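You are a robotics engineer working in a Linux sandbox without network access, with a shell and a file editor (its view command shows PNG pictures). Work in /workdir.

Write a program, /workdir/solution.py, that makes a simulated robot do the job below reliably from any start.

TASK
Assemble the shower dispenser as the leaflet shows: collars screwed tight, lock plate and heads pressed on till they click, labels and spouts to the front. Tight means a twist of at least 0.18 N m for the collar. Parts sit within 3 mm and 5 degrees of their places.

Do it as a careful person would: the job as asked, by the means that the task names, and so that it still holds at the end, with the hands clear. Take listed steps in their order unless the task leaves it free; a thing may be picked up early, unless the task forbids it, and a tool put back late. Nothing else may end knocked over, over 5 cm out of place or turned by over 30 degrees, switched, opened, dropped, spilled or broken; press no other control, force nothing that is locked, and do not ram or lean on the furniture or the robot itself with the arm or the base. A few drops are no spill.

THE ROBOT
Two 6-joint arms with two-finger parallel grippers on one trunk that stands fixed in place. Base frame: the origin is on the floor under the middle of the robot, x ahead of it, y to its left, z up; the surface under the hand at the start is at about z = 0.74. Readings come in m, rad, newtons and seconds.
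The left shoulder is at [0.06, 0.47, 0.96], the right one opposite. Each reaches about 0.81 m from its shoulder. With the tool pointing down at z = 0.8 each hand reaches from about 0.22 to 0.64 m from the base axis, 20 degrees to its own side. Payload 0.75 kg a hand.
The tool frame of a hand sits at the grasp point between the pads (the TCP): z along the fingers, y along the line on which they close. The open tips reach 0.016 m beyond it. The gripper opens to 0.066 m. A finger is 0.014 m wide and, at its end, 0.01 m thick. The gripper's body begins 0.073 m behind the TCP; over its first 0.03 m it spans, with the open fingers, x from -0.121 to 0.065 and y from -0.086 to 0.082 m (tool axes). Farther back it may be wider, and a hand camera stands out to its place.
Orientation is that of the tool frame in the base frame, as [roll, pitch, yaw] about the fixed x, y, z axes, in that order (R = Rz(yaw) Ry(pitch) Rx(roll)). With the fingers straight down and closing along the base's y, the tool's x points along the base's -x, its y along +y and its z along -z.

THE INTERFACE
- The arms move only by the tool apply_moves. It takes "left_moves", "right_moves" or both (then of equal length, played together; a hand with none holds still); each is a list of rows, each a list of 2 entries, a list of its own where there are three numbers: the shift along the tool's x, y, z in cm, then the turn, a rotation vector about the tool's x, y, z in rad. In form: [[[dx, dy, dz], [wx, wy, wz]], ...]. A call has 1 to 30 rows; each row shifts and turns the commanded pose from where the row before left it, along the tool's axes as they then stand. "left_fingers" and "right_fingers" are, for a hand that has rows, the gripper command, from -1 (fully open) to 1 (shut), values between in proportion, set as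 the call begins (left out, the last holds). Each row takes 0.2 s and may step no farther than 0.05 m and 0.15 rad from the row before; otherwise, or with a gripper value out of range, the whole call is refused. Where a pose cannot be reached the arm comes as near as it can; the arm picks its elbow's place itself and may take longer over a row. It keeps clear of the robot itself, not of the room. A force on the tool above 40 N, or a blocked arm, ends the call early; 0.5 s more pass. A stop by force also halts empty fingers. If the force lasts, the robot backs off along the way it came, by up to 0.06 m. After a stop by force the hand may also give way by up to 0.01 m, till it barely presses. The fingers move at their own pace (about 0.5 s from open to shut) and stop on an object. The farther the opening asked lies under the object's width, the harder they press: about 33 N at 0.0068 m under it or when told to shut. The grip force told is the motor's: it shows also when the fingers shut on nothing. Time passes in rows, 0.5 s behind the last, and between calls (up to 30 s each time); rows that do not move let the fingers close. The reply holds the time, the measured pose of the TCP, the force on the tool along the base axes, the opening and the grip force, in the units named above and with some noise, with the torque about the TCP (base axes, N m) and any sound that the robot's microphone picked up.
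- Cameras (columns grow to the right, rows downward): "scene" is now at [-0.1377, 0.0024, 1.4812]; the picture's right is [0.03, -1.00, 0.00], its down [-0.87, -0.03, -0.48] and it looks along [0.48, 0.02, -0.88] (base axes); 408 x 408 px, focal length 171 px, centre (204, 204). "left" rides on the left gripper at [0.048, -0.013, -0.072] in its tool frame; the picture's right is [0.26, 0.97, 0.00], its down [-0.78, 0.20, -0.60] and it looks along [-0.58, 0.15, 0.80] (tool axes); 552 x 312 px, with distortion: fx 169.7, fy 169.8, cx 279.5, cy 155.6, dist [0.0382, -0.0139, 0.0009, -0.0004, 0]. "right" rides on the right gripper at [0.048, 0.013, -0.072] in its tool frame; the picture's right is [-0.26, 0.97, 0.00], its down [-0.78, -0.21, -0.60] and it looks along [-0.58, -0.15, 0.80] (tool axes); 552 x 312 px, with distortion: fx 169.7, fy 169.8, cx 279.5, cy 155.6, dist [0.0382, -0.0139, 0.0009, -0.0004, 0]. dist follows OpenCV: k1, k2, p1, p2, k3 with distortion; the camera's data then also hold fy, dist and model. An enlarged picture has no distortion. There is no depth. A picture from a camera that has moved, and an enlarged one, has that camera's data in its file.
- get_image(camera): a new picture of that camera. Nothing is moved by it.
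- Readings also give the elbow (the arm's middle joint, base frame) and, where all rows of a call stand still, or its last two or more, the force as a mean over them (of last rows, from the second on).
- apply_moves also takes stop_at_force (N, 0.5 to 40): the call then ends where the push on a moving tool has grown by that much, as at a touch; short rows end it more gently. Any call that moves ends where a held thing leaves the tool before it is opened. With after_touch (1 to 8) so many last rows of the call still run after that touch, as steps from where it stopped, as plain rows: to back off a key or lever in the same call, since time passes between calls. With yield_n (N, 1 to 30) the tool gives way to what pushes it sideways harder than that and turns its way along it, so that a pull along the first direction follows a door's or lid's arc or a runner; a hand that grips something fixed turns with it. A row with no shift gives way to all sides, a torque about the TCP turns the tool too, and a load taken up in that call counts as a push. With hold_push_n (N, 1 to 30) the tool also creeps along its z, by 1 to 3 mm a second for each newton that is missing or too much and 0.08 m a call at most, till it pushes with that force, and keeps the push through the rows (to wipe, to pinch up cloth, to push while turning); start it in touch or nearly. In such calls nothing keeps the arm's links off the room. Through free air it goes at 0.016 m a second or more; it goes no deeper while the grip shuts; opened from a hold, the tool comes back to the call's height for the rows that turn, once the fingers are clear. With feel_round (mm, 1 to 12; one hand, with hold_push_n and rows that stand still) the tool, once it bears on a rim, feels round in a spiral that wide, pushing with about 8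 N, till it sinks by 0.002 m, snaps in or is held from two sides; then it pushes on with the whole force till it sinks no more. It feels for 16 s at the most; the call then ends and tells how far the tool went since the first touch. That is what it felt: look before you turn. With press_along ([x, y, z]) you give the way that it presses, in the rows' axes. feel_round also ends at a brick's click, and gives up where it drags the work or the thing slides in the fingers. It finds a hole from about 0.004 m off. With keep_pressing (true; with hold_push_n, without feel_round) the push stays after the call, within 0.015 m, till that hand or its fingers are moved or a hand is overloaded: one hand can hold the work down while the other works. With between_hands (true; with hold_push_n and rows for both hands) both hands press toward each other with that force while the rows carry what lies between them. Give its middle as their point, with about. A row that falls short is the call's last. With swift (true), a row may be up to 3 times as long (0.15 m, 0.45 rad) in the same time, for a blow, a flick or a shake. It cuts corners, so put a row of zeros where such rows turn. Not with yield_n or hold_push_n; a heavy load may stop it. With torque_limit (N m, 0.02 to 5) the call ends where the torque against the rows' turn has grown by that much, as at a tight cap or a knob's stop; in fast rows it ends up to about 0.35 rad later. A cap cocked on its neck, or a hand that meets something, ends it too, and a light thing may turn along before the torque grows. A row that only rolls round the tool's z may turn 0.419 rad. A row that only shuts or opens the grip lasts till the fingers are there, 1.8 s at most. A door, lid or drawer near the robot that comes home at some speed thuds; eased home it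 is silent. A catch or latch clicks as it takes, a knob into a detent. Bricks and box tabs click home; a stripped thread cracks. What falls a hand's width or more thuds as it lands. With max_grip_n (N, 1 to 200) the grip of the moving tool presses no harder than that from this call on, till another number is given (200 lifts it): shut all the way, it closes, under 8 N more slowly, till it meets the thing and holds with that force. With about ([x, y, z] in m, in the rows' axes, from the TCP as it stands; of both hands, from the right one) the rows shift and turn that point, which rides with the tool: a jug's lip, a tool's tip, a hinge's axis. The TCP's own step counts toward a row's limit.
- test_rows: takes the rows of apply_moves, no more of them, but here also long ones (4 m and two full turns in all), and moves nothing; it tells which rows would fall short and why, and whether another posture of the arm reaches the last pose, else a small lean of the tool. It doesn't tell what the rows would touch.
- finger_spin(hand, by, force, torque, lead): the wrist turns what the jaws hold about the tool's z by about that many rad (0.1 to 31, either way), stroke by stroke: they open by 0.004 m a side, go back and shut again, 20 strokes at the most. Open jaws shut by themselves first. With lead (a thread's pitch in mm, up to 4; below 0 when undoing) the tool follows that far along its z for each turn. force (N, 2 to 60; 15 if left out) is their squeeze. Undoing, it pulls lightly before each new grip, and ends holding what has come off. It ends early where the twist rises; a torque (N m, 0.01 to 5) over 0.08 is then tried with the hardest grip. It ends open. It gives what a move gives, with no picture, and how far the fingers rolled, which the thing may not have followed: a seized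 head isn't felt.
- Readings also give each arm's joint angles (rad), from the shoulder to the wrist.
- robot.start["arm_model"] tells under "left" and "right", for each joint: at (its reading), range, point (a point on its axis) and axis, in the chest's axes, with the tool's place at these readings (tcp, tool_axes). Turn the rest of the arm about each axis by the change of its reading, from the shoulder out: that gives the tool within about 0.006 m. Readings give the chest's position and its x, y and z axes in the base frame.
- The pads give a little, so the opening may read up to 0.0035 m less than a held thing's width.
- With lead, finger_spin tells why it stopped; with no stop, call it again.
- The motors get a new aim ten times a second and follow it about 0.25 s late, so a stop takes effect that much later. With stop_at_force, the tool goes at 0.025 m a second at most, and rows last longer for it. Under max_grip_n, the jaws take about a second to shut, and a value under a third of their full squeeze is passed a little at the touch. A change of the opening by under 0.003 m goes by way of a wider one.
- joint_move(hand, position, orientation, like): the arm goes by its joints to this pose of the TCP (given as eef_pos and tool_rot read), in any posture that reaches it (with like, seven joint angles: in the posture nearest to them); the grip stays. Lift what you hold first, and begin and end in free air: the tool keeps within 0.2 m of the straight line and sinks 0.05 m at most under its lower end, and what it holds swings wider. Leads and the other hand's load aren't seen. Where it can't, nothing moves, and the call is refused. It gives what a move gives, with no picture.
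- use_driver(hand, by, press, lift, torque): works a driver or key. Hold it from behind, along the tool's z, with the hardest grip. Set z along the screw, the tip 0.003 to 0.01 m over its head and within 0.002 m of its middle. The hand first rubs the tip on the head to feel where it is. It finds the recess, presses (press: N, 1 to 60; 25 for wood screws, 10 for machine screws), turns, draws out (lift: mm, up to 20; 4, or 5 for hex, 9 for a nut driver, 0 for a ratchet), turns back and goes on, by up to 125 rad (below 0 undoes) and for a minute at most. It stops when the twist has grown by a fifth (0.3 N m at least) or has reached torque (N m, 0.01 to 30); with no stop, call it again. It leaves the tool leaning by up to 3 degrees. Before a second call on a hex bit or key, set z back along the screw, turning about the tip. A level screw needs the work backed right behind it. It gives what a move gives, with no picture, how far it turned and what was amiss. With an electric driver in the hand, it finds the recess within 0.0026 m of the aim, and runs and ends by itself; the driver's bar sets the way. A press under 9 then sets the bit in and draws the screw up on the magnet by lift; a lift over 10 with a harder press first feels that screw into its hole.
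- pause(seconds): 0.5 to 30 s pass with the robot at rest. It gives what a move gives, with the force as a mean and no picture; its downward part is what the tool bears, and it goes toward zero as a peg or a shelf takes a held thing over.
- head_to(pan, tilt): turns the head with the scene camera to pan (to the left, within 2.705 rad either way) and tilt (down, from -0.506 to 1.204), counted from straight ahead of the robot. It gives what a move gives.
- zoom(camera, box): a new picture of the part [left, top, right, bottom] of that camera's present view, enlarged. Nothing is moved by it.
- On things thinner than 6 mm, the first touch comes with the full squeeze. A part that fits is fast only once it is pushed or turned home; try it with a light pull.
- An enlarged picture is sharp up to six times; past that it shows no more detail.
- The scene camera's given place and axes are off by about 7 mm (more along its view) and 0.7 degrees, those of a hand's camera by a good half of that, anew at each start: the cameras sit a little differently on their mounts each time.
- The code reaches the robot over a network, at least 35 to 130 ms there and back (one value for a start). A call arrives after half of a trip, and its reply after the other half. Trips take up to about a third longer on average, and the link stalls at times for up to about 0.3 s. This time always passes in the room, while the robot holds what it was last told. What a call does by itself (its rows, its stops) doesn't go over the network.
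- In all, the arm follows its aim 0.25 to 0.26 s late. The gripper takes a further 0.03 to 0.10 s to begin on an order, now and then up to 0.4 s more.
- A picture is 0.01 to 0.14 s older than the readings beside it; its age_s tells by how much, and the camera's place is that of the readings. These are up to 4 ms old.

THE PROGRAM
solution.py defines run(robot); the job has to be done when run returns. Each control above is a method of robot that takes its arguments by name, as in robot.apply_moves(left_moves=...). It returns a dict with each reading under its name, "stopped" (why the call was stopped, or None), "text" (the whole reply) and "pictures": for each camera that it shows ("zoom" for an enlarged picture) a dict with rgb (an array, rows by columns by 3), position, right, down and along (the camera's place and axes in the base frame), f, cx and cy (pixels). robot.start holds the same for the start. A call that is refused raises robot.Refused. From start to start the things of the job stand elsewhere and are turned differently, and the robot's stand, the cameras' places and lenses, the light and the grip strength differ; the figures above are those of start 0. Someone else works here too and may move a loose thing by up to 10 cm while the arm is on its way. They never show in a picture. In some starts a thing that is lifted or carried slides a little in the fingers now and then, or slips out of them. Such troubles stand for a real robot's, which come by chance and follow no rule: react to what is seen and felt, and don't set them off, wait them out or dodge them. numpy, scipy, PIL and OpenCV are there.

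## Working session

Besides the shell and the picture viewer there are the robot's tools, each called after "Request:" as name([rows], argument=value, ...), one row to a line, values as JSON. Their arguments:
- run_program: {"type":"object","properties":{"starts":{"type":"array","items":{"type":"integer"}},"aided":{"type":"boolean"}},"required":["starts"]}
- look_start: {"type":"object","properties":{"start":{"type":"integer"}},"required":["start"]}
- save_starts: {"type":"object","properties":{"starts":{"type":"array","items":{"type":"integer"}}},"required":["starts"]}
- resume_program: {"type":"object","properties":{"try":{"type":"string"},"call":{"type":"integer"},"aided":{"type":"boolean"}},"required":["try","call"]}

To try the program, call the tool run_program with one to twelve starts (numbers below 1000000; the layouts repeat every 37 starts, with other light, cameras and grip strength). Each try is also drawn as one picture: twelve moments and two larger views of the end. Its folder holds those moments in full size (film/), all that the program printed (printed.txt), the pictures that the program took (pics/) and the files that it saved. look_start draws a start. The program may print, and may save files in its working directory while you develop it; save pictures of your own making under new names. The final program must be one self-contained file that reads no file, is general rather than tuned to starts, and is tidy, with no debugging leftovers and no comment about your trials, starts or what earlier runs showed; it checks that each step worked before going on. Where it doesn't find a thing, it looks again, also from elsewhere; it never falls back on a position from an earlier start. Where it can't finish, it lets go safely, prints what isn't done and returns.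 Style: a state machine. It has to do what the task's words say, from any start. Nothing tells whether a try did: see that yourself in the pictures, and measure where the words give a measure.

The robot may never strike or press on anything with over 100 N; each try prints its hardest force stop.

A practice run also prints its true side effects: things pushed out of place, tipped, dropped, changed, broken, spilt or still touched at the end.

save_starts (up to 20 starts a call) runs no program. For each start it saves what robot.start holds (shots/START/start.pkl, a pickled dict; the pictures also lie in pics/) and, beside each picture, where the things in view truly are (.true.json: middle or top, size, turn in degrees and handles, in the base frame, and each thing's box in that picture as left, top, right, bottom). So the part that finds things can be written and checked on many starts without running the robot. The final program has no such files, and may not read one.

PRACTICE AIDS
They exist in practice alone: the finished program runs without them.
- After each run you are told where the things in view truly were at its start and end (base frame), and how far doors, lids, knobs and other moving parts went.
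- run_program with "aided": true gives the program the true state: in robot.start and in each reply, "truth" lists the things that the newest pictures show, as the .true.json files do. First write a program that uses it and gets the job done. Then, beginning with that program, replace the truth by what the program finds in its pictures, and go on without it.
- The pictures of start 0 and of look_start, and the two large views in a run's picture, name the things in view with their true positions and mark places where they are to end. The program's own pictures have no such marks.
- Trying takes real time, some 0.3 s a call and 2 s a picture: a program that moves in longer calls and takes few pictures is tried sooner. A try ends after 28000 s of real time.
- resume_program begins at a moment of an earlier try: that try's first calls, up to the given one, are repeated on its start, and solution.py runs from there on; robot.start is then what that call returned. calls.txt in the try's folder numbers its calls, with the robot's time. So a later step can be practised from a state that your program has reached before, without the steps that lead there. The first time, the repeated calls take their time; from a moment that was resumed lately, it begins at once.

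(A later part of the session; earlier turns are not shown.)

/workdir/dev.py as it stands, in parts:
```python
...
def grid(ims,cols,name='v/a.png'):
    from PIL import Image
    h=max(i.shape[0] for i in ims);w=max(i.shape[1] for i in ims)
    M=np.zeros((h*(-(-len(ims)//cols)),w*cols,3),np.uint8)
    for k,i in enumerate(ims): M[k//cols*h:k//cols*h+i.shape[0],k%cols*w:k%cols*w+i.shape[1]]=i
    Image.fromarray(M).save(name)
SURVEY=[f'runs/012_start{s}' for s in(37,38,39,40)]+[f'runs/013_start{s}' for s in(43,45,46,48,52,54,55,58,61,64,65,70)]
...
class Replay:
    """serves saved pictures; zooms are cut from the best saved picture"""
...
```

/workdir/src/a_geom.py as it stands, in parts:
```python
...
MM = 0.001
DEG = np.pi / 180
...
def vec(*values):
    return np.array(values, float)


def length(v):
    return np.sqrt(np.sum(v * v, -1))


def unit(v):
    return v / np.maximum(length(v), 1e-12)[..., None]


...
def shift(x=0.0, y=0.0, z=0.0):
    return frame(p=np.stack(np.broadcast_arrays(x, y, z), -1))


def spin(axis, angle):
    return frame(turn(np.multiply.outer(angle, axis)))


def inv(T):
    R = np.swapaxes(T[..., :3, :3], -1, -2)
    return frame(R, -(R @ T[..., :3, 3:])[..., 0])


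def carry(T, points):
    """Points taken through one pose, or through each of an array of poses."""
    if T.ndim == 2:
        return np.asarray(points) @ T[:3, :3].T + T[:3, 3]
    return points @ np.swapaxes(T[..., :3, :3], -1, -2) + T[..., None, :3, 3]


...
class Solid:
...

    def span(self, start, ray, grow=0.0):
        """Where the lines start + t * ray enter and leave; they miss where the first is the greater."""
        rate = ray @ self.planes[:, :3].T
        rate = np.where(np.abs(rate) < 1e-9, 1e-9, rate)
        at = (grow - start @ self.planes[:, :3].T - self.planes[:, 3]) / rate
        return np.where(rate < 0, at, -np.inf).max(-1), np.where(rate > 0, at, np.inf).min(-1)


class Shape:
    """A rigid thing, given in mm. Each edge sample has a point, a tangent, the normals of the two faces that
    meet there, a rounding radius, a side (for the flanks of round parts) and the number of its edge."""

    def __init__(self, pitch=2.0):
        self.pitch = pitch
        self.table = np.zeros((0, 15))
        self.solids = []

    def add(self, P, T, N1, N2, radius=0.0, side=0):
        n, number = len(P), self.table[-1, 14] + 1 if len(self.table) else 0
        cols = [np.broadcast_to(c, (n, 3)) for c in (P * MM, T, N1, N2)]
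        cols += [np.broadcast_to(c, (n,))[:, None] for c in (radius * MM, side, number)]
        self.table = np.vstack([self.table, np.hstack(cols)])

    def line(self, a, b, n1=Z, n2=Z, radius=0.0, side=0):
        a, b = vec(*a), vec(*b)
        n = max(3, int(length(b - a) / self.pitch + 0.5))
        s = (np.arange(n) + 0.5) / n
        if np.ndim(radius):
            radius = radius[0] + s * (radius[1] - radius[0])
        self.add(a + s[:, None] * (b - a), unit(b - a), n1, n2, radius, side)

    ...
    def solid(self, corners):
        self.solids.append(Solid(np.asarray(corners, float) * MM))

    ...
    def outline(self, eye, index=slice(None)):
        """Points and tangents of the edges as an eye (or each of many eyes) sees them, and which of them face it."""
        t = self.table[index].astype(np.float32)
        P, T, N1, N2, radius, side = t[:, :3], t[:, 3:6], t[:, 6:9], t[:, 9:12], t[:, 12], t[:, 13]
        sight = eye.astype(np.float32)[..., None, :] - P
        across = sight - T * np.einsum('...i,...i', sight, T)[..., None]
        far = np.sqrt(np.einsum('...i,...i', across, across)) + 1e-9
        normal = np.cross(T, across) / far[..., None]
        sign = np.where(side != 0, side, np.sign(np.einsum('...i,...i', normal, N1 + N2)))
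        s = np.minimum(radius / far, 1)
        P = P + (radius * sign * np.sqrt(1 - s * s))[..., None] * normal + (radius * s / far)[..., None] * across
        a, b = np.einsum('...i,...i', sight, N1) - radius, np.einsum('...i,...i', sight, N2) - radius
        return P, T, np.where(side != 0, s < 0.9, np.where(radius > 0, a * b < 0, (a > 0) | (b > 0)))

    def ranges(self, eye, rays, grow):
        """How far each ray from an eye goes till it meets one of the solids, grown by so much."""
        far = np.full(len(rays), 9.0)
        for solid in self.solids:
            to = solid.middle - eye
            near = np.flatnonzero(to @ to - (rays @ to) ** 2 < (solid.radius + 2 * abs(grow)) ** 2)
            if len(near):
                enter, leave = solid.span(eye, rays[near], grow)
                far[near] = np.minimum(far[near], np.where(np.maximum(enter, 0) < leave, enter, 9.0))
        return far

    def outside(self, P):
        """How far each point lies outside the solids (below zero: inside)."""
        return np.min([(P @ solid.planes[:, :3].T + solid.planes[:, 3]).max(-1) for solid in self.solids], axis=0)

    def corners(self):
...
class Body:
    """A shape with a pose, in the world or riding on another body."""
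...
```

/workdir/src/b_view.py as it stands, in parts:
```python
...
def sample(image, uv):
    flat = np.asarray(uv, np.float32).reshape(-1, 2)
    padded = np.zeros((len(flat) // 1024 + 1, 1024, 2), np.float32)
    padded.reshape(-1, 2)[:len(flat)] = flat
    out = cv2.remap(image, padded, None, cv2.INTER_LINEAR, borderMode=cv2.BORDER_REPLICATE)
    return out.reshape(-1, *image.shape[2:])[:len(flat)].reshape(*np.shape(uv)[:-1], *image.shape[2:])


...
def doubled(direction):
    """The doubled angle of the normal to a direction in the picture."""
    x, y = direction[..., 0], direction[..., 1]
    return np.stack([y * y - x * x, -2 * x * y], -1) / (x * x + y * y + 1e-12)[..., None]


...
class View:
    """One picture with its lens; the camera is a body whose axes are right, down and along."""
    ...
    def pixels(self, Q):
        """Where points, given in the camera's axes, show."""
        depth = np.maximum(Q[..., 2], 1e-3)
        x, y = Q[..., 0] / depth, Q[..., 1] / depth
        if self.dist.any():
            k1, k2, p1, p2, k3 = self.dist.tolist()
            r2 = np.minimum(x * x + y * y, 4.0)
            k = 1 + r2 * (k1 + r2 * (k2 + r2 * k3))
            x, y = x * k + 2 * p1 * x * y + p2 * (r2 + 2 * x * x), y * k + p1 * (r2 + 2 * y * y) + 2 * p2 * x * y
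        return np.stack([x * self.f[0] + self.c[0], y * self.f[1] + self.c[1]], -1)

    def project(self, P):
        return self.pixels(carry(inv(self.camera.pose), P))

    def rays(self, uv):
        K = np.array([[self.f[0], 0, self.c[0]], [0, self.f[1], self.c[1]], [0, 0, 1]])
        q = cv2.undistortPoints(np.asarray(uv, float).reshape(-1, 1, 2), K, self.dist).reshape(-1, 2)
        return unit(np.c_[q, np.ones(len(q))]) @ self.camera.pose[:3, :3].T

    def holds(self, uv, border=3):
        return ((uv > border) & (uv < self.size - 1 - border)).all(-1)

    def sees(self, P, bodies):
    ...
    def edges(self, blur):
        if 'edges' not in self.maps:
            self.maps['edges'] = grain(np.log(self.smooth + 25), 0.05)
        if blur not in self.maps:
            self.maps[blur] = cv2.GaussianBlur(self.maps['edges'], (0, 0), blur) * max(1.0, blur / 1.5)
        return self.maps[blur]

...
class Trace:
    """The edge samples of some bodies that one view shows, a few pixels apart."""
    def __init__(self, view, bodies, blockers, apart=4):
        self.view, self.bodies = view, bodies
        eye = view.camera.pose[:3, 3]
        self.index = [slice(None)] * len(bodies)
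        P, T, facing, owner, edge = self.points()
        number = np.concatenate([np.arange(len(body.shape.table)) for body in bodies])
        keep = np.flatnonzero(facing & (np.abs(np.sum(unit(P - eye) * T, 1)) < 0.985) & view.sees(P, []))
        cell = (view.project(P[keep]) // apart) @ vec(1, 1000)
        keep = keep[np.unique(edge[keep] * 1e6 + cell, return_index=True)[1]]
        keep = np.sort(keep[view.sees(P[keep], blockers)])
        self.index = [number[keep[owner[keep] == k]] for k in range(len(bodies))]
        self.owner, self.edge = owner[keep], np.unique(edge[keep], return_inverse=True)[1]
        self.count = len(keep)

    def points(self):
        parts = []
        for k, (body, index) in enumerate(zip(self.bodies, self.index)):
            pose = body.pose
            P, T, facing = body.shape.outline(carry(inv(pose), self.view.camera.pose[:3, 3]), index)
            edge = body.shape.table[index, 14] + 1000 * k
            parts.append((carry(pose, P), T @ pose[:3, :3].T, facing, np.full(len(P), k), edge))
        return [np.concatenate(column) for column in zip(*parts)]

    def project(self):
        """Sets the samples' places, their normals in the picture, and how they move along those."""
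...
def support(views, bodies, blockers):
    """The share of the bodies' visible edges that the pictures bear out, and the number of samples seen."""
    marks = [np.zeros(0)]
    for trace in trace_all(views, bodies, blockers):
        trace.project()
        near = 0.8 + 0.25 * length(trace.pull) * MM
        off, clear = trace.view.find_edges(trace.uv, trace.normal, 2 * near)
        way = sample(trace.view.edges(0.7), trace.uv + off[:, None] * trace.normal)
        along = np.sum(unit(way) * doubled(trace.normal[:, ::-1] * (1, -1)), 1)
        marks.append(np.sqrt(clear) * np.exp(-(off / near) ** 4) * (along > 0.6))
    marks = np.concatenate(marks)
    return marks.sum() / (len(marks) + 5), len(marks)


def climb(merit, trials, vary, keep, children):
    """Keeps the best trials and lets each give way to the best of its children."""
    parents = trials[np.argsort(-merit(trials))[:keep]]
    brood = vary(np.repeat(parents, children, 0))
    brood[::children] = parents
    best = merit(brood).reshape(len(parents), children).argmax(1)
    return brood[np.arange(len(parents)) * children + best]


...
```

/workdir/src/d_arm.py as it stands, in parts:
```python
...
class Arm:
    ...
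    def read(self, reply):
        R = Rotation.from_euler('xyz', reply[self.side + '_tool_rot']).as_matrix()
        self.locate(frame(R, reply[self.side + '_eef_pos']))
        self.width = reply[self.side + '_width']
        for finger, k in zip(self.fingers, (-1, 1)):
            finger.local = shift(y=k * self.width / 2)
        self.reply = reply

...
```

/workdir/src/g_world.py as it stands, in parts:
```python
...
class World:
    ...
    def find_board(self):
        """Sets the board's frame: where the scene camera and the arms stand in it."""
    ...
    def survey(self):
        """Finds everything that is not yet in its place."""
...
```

```bash
sleep 120; cat /tmp/bash_jobs.1000/f2bc64786717/stdout; top -b -n1 | head -12
```

```text
37 True [-5.38 -7.32 12.91  0.   -0.    0.05] 4.3 30.6
    green bottle 0.71 (array([ 1.15,  0.69, -1.6 ]), 90, 90, 13) 
LABEL (array([ 2., -2.,  0.,  0.]), 2)
    leaflet 0.55 (array([ 4.81, -0.15,  0.94]), 1, 0, -1) 
    collar 0.44 (array([-0.88,  0.43,  1.98]), 2, 0, 0) 
38 True [ 6.58  8.32  4.36 -0.   -0.    1.54] 2.8 28.9
    leaflet 0.4 (array([ -5.77, -16.07,  -0.61]), 2, 0, 0) 
    collar 0.45 (array([228.13, 101.91,   4.32]), 133, 0, 0) 
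39 True [11.36 -3.44  6.62  0.    0.01  0.01] 1.8 33.0
LABEL (array([1., 1., 0., 0.]), 1)
    orange bottle 0.75 (array([-0.85, -1.36,  1.54]), 91, 90, -24) 
    leaflet 0.56 (array([ 5.91,  1.53, -0.39]), 1, 0, -1) 
40 True [-0.19  2.44  2.6  -0.   -0.01  0.57] 1.8 45.4
    green bottle 0.62 (array([-0.96,  0.78,  0.5 ]), 90, 90, 30) 
    leaflet 0.53 (array([0.57, 1.11, 3.46]), 2, 0, 0) 
    collar 0.42 (array([ 0.28, -0.36,  0.16]), 1, 0, 0) 
    head 0.47 (array([ 33.6 ,  91.13, -12.71]), 17, 0, -112) 
43 True [-1.85  8.38  5.08 -0.    0.   -0.11] 2.9 43.7
    leaflet 0.53 (array([20.1 , -4.84, 15.37]), 4, 0, -9) 
    collar 0.45 (array([-0.34,  0.06,  0.68]), 1, 0, 0) 
    head 0.73 (array([ 11.32,  -4.33, -11.71]), 5, 0, 0) 
45 True [20.5  -1.54 -3.17  0.    0.   -0.11] 2.9 44.7
    leaflet 0.41 (array([33.7 ,  4.19,  1.39]), 1, 0, -5) 
    head 0.73 (array([31.93, 93.12, -7.71]), 48, 0, -86) 
46 True [-0.89 -4.23  4.28 -0.   -0.01 -0.04] 2.0 37.2
    leaflet 0.49 (array([ 5.96,  0.13, -0.29]), 0, 0, 0) 
    collar 0.44 (array([-0.51,  0.27,  1.11]), 0, 0, 0) 
    head 0.63 (array([ 33.76, 149.18,  -9.36]), 51, 0, -91) 
    head 0.76 (array([33.75, 92.53, -9.38]), 51, 0, -92) 
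48 True [-3.1  -1.1  10.08  0.   -0.01  0.09] 1.7 34.2
    blue bottle 0.72 (array([ 2.79,  0.83, -0.84]), 1, 0, -1) (array([2., 0., 0., 0.]), 0)
    orange bottle 0.74 (array([ 3.72,  1.64, -1.97]), 90, 90, -31) 
    leaflet 0.45 (array([-11.19,  -7.12,   7.69]), 3, 0, -5) 
    head 0.48 (array([-3.74,  0.79, -0.8 ]), 13, 0, -10) 
    head 0.36 (array([  2.66, 212.52,   6.44]), 133, 0, 163) 
52 True [ 8.54 -4.6  -8.68  0.    0.   -0.26] 2.6 49.8
LABEL (array([1., 1., 0., 0.]), 1)
    leaflet 0.47 (array([-11.43,  -0.54,   8.75]), 3, 0, 3) 
    collar 0.48 (array([ 4.71, -2.58,  9.31]), 77, 0, 0) 
    head 0.68 (array([ 31.68, 107.12,  -7.48]), 47, 0, -86) 
    head 0.78 (array([30.95, 92.02, -6.95]), 49, 0, -83) 
54 True [ 6.49 -6.63 -3.45  0.   -0.01 -1.4 ] 2.7 26.0
    green bottle 0.71 (array([-14.45,  -3.05,   3.71]), 84, 90, 14) 
    leaflet 0.48 (array([ 1.45, -3.93, -0.56]), 2, 0, 0) 
    collar 0.75 (array([-1.36,  0.17,  3.03]), 1, 0, 0) 
    head 0.7 (array([ 34.3 , 200.85,  -9.88]), 51, 0, -93) 
55 True [ 9.73 -2.52  0.85  0.    0.   -0.49] 1.6 38.2
    orange bottle 0.71 (array([-1.7 , -1.12,  1.94]), 92, 90, 35) 
    leaflet 0.36 (array([-5.98, -9.44,  4.05]), 2, 0, 1) 
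    head 0.66 (array([-0.33,  1.11,  0.23]), 8, 0, 4) 
    head 0.64 (array([-0.49, -0.11, -0.06]), 12, 9, -5) 
58 True [-4.4   8.87 -1.69  0.    0.   -0.5 ] 2.6 44.1
    green bottle 0.63 (array([ 1.98, -0.86,  0.17]), 64, 64, -6) 
    leaflet 0.46 (array([-24.71,  -4.15,  16.83]), 5, 0, 3) 
61 True [-0.   -2.01  1.76  0.   -0.01 -0.01] 3.2 32.1
    leaflet 0.81 (array([  55.54, -329.98,   -0.49]), 0, 0, 80) 
    collar 0.74 (array([-1.62,  0.78,  3.14]), 3, 0, 0) 
    head 0.71 (array([  9.42,  -0.97, -11.35]), 3, 0, -1) 
    head 0.71 (array([ 32.92, 277.67,  -8.74]), 54, 0, 90) 
    head 0.65 (array([ 34.45, 205.04,  -9.82]), 51, 0, 92) 
64 True [16.75 -5.59 -7.2  -0.    0.01  0.03] 1.8 44.9
    leaflet 0.47 (array([-13.7 , -10.05,  17.9 ]), 5, 0, 5) 
    head 0.72 (array([-7.  , 87.85,  4.98]), 53, 21, 34) 
65 True [17.51  7.02 -5.25 -0.   -0.01  0.02] 3.5 42.5
    green bottle 0.62 (array([-8.32, -2.12,  9.41]), 40, 51, 28) 
    leaflet 0.64 (array([17.8 , -0.77, 13.33]), 6, 0, -9) 
    head 0.71 (array([31.32, 91.82, -6.68]), 49, 0, -81) 
70 True [-0.44 -0.94  2.07 -0.   -0.    0.02] 3.5 41.3
    leaflet 0.56 (array([20.54,  2.56, 16.9 ]), 5, 0, 7) 
    collar 0.75 (array([-1.74,  0.5 ,  3.18]), 5, 0, 0) 
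    head 0.48 (array([ -7.87, 111.79,   1.6 ]), 51, 21, 74) 
top - 09:12:59 up  1:30,  0 users,  load average: 0.47, 0.85, 0.68
Tasks: 73 total, 1 running, 71 sleep, 0 d-sleep, 0 stopped, 1 zombie
%Cpu(s):  2.4 us,  2.4 sy,  0.0 ni, 95.2 id,  0.0 wa,  0.0 hi,  0.0 si,  0.0 st 
MiB Mem :   3987.3 total,   3506.3 free,    325.9 used,    374.3 buff/cache     
MiB Swap:      0.0 total,      0.0 free,      0.0 used.   3661.4 avail Mem 

  PID USER      PR  NI    VIRT    RES    SHR S  %CPU  %MEM     TIME+ COMMAND
    1 root      10 -10   67320  13176   9992 S   0.0   0.3   0:22.93 process_a+
    2 root      20   0       0      0      0 S   0.0   0.0   0:00.00 kthreadd
    3 root      20   0       0      0      0 S   0.0   0.0   0:00.00 pool_work+
    4 root       0 -20       0      0      0 I   0.0   0.0   0:00.00 kworker/R+
    5 root       0 -20       0      0      0 I   0.0   0.0   0:00.00 kworker/R+
```

View /workdir/v/a.png

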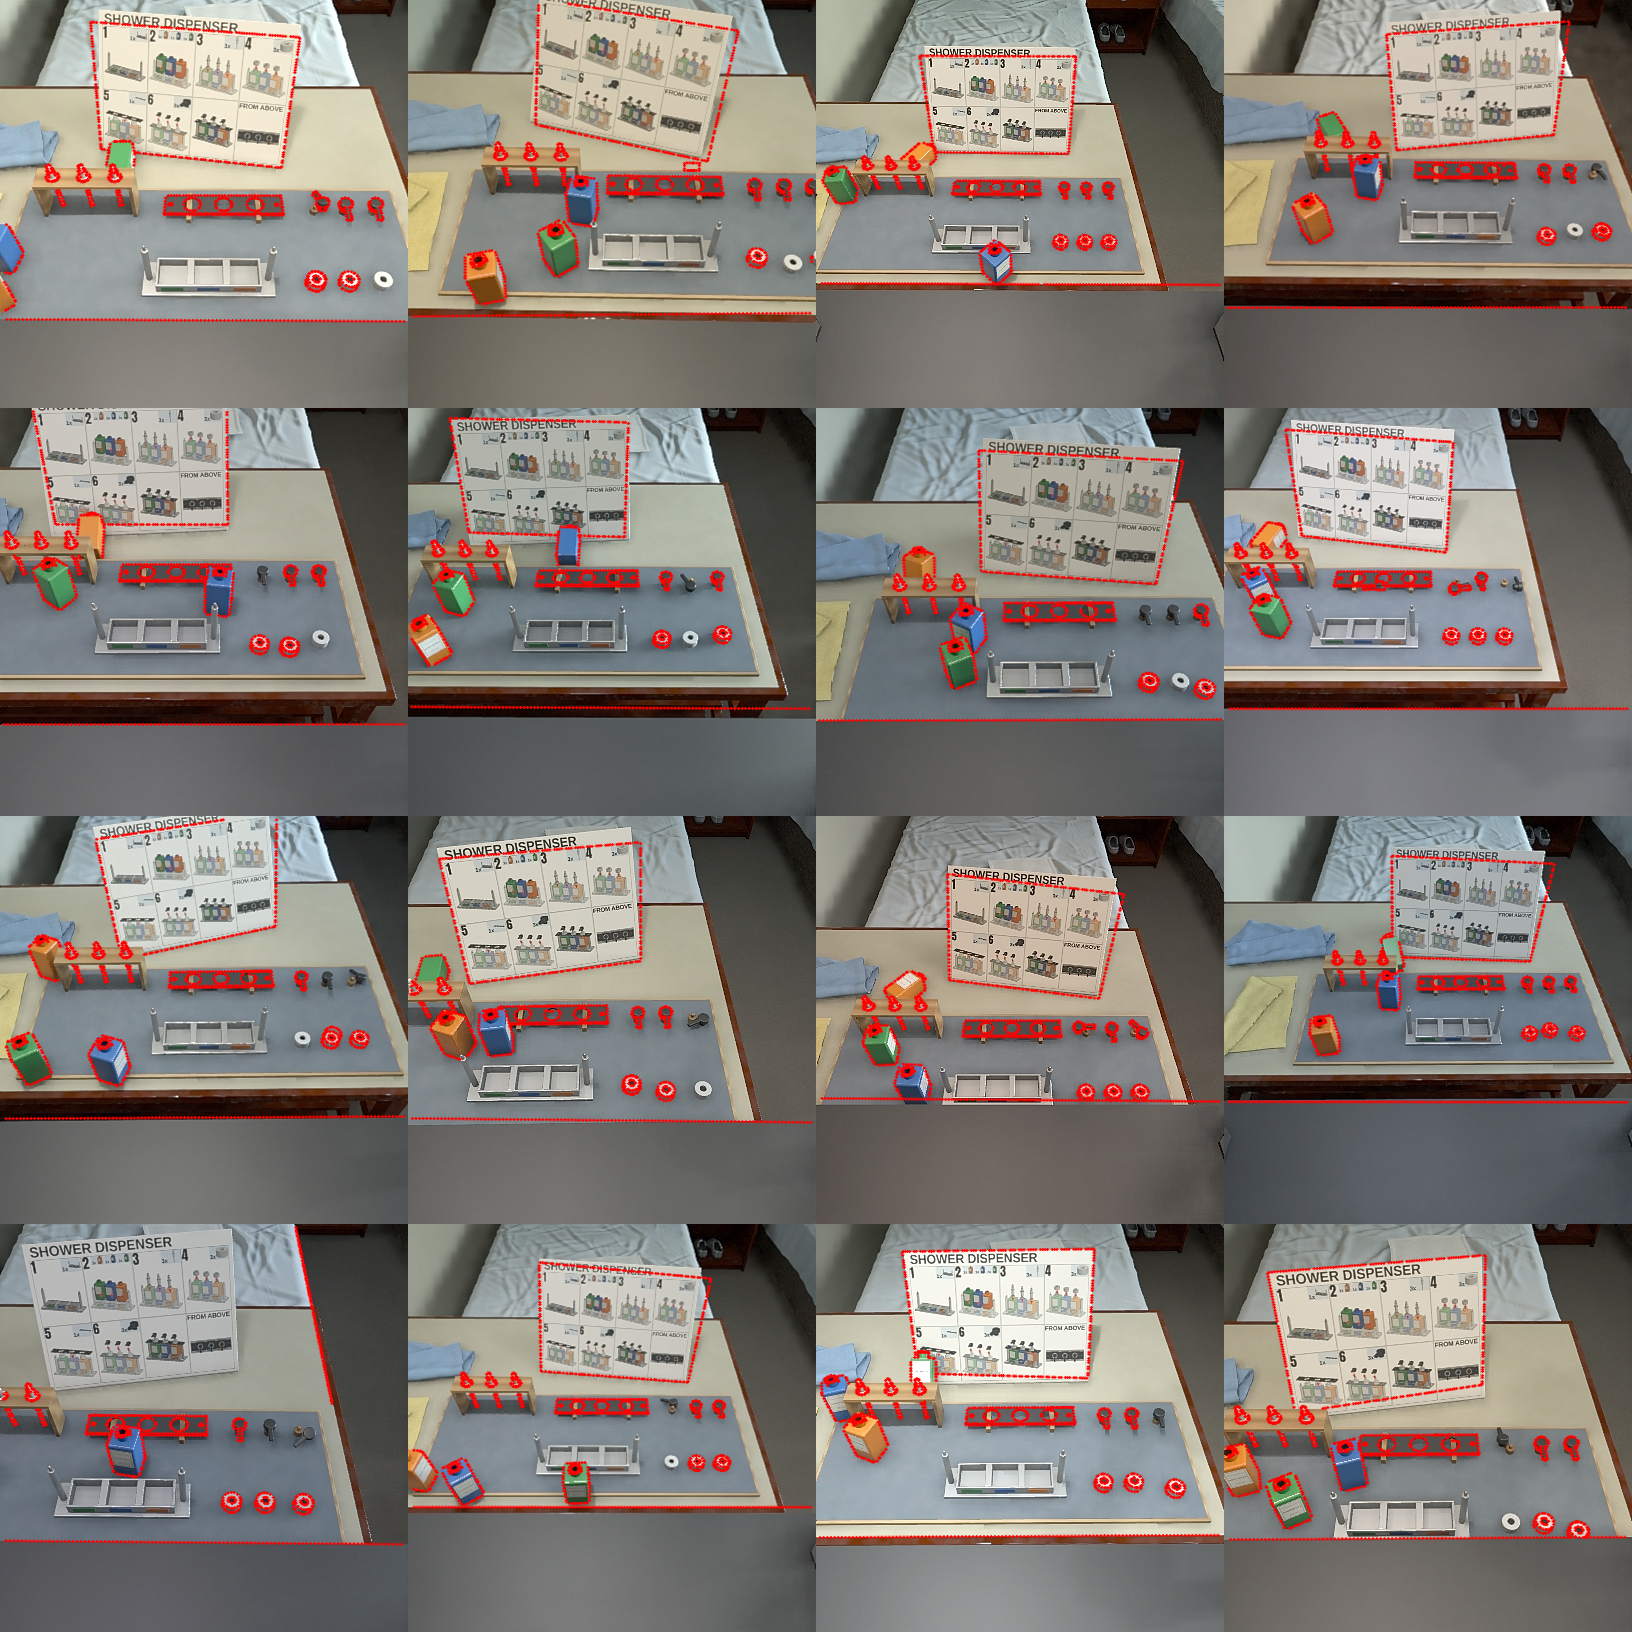

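```bash
cd /workdir && cat > t9.py <<'E'
from dev import *
import cProfile,pstats
run=SURVEY[3]
d=pickle.load(open(run+'/log.pkl','rb')); t0=time.time()
st=dict(d['start'],pictures={h:[l['pic'] for l in d['log'] if l['cam']==h][0] for h in('left','right')})
w=World(Replay(st,[l['pic'] for l in d['log'][:8]]))
ok=w.find_board()
cProfile.run('w.survey()','prof'); pstats.Stats('prof').sort_stats('cumtime').print_stats(32)
E
python3 t9.py | cut -c1-150 | tail -36; env | grep -i thread; python3 -c "import numpy; numpy.show_config()" | grep -i -A3 blas | head
```

```text
   ncalls  tottime  percall  cumtime  percall filename:lineno(function)
        1    0.000    0.000   54.259   54.259 {built-in method builtins.exec}
        1    0.006    0.006   54.258   54.258 <string>:1(<module>)
        1    0.000    0.000   54.252   54.252 /workdir/src/g_world.py:83(survey)
       14    0.002    0.000   51.458    3.676 /workdir/src/g_world.py:102(find)
       12    0.024    0.002   46.642    3.887 /workdir/src/f_things.py:179(hunt)
      183    0.100    0.001   35.099    0.192 /workdir/src/f_things.py:149(likeness)
      118    0.010    0.000   24.417    0.207 /workdir/src/b_view.py:193(climb)
      144    0.001    0.000   23.626    0.164 /workdir/src/f_things.py:199(<lambda>)
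      828    4.216    0.005   19.068    0.023 /workdir/src/f_things.py:127(colouring)
      703    0.612    0.001   15.890    0.023 /workdir/src/f_things.py:136(edging)
    69167   15.764    0.000   15.764    0.000 {method 'reduce' of 'numpy.ufunc' objects}
       75    0.002    0.000   11.178    0.149 /workdir/src/f_things.py:162(refine)
       77    0.158    0.002    7.609    0.099 /workdir/src/b_view.py:154(fit)
     3447    4.175    0.001    7.357    0.002 /workdir/src/a_geom.py:178(outline)
     3433    0.493    0.000    6.383    0.002 /workdir/src/b_view.py:25(ranges)
      243    0.018    0.000    5.977    0.025 /workdir/src/b_view.py:149(trace_all)
     1386    0.218    0.000    5.959    0.004 /workdir/src/b_view.py:107(__init__)
     9647    0.027    0.000    5.789    0.001 {method 'max' of 'numpy.ndarray' objects}
    22167    2.362    0.000    5.494    0.000 /workdir/src/a_geom.py:192(ranges)
     7984    0.024    0.000    5.428    0.001 {method 'min' of 'numpy.ndarray' objects}
     3336    0.195    0.000    4.990    0.001 /workdir/src/b_view.py:71(sees)
     1531    0.380    0.000    4.955    0.003 /workdir/src/f_things.py:111(shown)
       15    0.002    0.000    4.806    0.320 /workdir/src/f_things.py:221(on_holder)
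       97    0.169    0.002    3.613    0.037 /workdir/src/f_things.py:98(__init__)
    19683    3.421    0.000    3.459    0.000 /workdir/src/a_geom.py:55(carry)
       75    0.012    0.000    3.261    0.043 /workdir/src/f_things.py:171(credit)
     7727    0.305    0.000    2.653    0.000 /workdir/src/b_view.py:4(sample)
        1    0.001    0.001    2.596    2.596 /workdir/src/g_world.py:73(scene_views)


    "blas": {
      "name": "scipy-openblas",
      "found": true,
      "version": "0.3.30",
      "detection method": "pkgconfig",
      "openblas configuration": "OpenBLAS 0.3.30  USE64BITINT DYNAMIC_ARCH NO_AFFINITY Haswell MAX_THREADS=64",
      "pc file directory": "/project/.openblas"
    },
numpy/__config__.py:155: UserWarning: Install `pyyaml` for better output
  warnings.warn("Install `pyyaml` for better output", stacklevel=1)
```

```bash
cd /workdir && python3 - <<'E'
s=open('src/a_geom.py').read()
s=s.replace('''def length(v):
    return np.sqrt(np.sum(v * v, -1))
''','''def dot(a, b):
    return np.einsum('...i,...i', a, b)


def length(v):
    return np.sqrt(dot(v, v))
''')
a=s.index('    def span'); b=s.index('class Shape')
s=s[:a]+'''    def span(self, starts, rays, grow=0.0):
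        """Where the lines start + t * ray enter and leave; they miss where the first is the greater."""
        normals = self.planes[:, :3]
        rate = normals @ np.atleast_2d(rays).T + 1e-9
        at = (grow - normals @ np.atleast_2d(starts).T - self.planes[:, 3:]) / rate
        return np.where(rate < 0, at, -np.inf).max(0), np.where(rate > 0, at, np.inf).min(0)


'''+s[b:]
s=s.replace('''    """A rigid thing, given in mm. Each edge sample has a point, a tangent, the normals of the two faces that
    meet there, a rounding radius, a side (for the flanks of round parts) and the number of its edge."""
''','''    """A rigid thing, given in mm. Each edge sample has a point, a tangent, two axes across it, in those axes the
    normals of the faces that meet there, a rounding radius, a side (for round flanks) and its edge's number."""
''').replace('np.zeros((0, 15))','np.zeros((0, 19), np.float32)')
a=s.index('        n, number = len(P)'); b=s.index('    def line')
s=s[:a]+'''        n, number = len(P), self.table[-1, -1] + 1 if len(self.table) else 0
        U = unit(np.cross(T, vec(0.48, 0.6, 0.64)))
        V = np.cross(T, U)
        vectors = [np.broadcast_to(c, (n, 3)) for c in (P * MM, T, U, V)]
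        numbers = [np.broadcast_to(c, n) for c in (dot(N1, U), dot(N1, V), dot(N2, U), dot(N2, V), radius * MM, side, number)]
        self.table = np.vstack([self.table, np.column_stack(vectors + numbers)]).astype(np.float32)

'''+s[b:]
a=s.index('        t = self.table[index].astype'); b=s.index('    def ranges')
s=s[:a]+'''        table, eye = self.table[index], eye.astype(np.float32)
        P, T, U, V = np.split(table[:, :12], 4, 1)
        u1, v1, u2, v2, radius, side = table[:, 12:18].T
        u, v = eye @ U.T - dot(P, U), eye @ V.T - dot(P, V)
        far = np.hypot(u, v) + 1e-9
        s = np.minimum(radius / far, 1)
        out = np.where(side != 0, side, np.sign(u * (v1 + v2) - v * (u1 + u2))) * np.sqrt(1 - s * s)
        P = P + (radius / far * (s * u - out * v))[..., None] * U + (radius / far * (s * v + out * u))[..., None] * V
        a, b = u * u1 + v * v1 - radius, u * u2 + v * v2 - radius
        return P, T, np.where(side != 0, s < 0.9, np.where(radius > 0, a * b < 0, (a > 0) | (b > 0)))

'''+s[b:]
s=s.replace('''        for solid in self.solids:
            to = solid.middle - eye
            near = np.flatnonzero(to @ to - (rays @ to) ** 2 < (solid.radius + 2 * abs(grow)) ** 2)
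            if len(near):
                enter, leave = solid.span(eye, rays[near], grow)
                far[near] = np.minimum(far[near], np.where(np.maximum(enter, 0) < leave, enter, 9.0))
''','''        to = np.array([solid.middle for solid in self.solids]) - eye
        radii = np.array([solid.radius for solid in self.solids]) + 2 * abs(grow)
        close = (to @ rays.T) ** 2 > (dot(to, to) - radii ** 2)[:, None]
        for k in np.flatnonzero(close.any(1)):
            enter, leave = self.solids[k].span(eye, rays[close[k]], grow)
            far[close[k]] = np.minimum(far[close[k]], np.where(np.maximum(enter, 0) < leave, enter, 9.0))
''')
s=s.replace('''        return np.min([(P @ solid.planes[:, :3].T + solid.planes[:, 3]).max(-1) for solid in self.solids], axis=0)
''','''        flat = P.reshape(-1, 3).T
        depths = [(solid.planes[:, :3] @ flat + solid.planes[:, 3:]).max(0) for solid in self.solids]
        return np.min(depths, 0).reshape(P.shape[:-1])
''')
open('src/a_geom.py','w').write(s)
s=open('src/b_view.py').read()
s=s.replace('table[index, 14]','table[index, -1]').replace('''        return ((uv > border) & (uv < self.size - 1 - border)).all(-1)
''','''        half = (self.size - 1) / 2
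        return (np.abs(uv[..., 0] - half[0]) < half[0] - border) & (np.abs(uv[..., 1] - half[1]) < half[1] - border)
''').replace('np.sum(unit(P - eye) * T, 1)','dot(unit(P - eye), T)').replace('np.sum(unit(way) * doubled(trace.normal[:, ::-1] * (1, -1)), 1)','dot(unit(way), doubled(trace.normal[:, ::-1] * (1, -1)))')
s=s.replace("return np.stack([x * self.f[0] + self.c[0], y * self.f[1] + self.c[1]], -1)","""(fx, fy), (cx, cy) = self.f.tolist(), self.c.tolist()
        return np.stack([x * fx + cx, y * fy + cy], -1)""")
s=s.replace('''def climb(''','''def scan(view, shapes, poses, blur):
    """Of many poses (of nearly one turn) of a group of shapes, the one whose edges agree best, and how well."""
    usual = poses[len(poses) // 2]
    bodies = [Body(shape, usual) for shape in shapes]
    P, T = Trace(view, bodies, bodies, 6).points()[:2]
    ways = doubled(view.project(P + MM * T) - view.project(P))
    uv = view.pixels(carry((inv(view.camera.pose) @ poses @ inv(usual)).astype(np.float32), P.astype(np.float32)))
    merit = np.einsum('nmi,mi,nm->n', sample(view.edges(blur), uv), ways, view.holds(uv)) / (len(P) + 10)
    return merit.max(), poses[merit.argmax()]


def climb(''')
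open('src/b_view.py','w').write(s)
E
cat > t9.py <<'E'
from dev import *
WS=pickle.load(open('WS.pkl','rb')); ims=[]
for run in SURVEY[2:4]:
    d=pickle.load(open(run+'/log.pkl','rb')); tr=[t for t in d['truth'] if t['name']=='leaflet'][0]
    v=View(d['log'][1]['pic'],Body(local=WS[run][2])); T=shift(*(tr['centre']-d['B'])*[1,1,0]+[0,0,-.01])@spin(Z,(tr['yaw']+90)*DEG)
    s,y=np.mgrid[1.1:-.1:-.002,240:-240:-.6]; im=sample(v.rgb,v.project(carry(T,np.dstack([-96+96*s,y,265*s])*MM))).copy(); im[::50]//=2; im[:,::50]//=2; ims.append(im)
for run,i in((SURVEY[0],1),(SURVEY[0],2),(SURVEY[2],1),(SURVEY[8],0),(SURVEY[8],1)):
    d=pickle.load(open(run+'/log.pkl','rb')); P=WS[run][0][i][2]; cam=Body(local=WS[run][2]); V=[View(l['pic'],cam) for l in d['log'][2:8]]
    v=min(V,key=lambda v:length(v.project(P[:3,3])-204)); ims.append(v.rgb); print(WS[run][0][i][4])
grid([ims[0],ims[1],np.hstack(ims[2:4]),np.hstack(ims[4:6])],2)
E
python3 t9.py
```

```text
[ 2. -2.  0.  0.]
[-1.  0.  0.  0.]
[1. 1. 0. 0.]
[-1.  0.  0.  0.]
[1. 1. 0. 0.]
```

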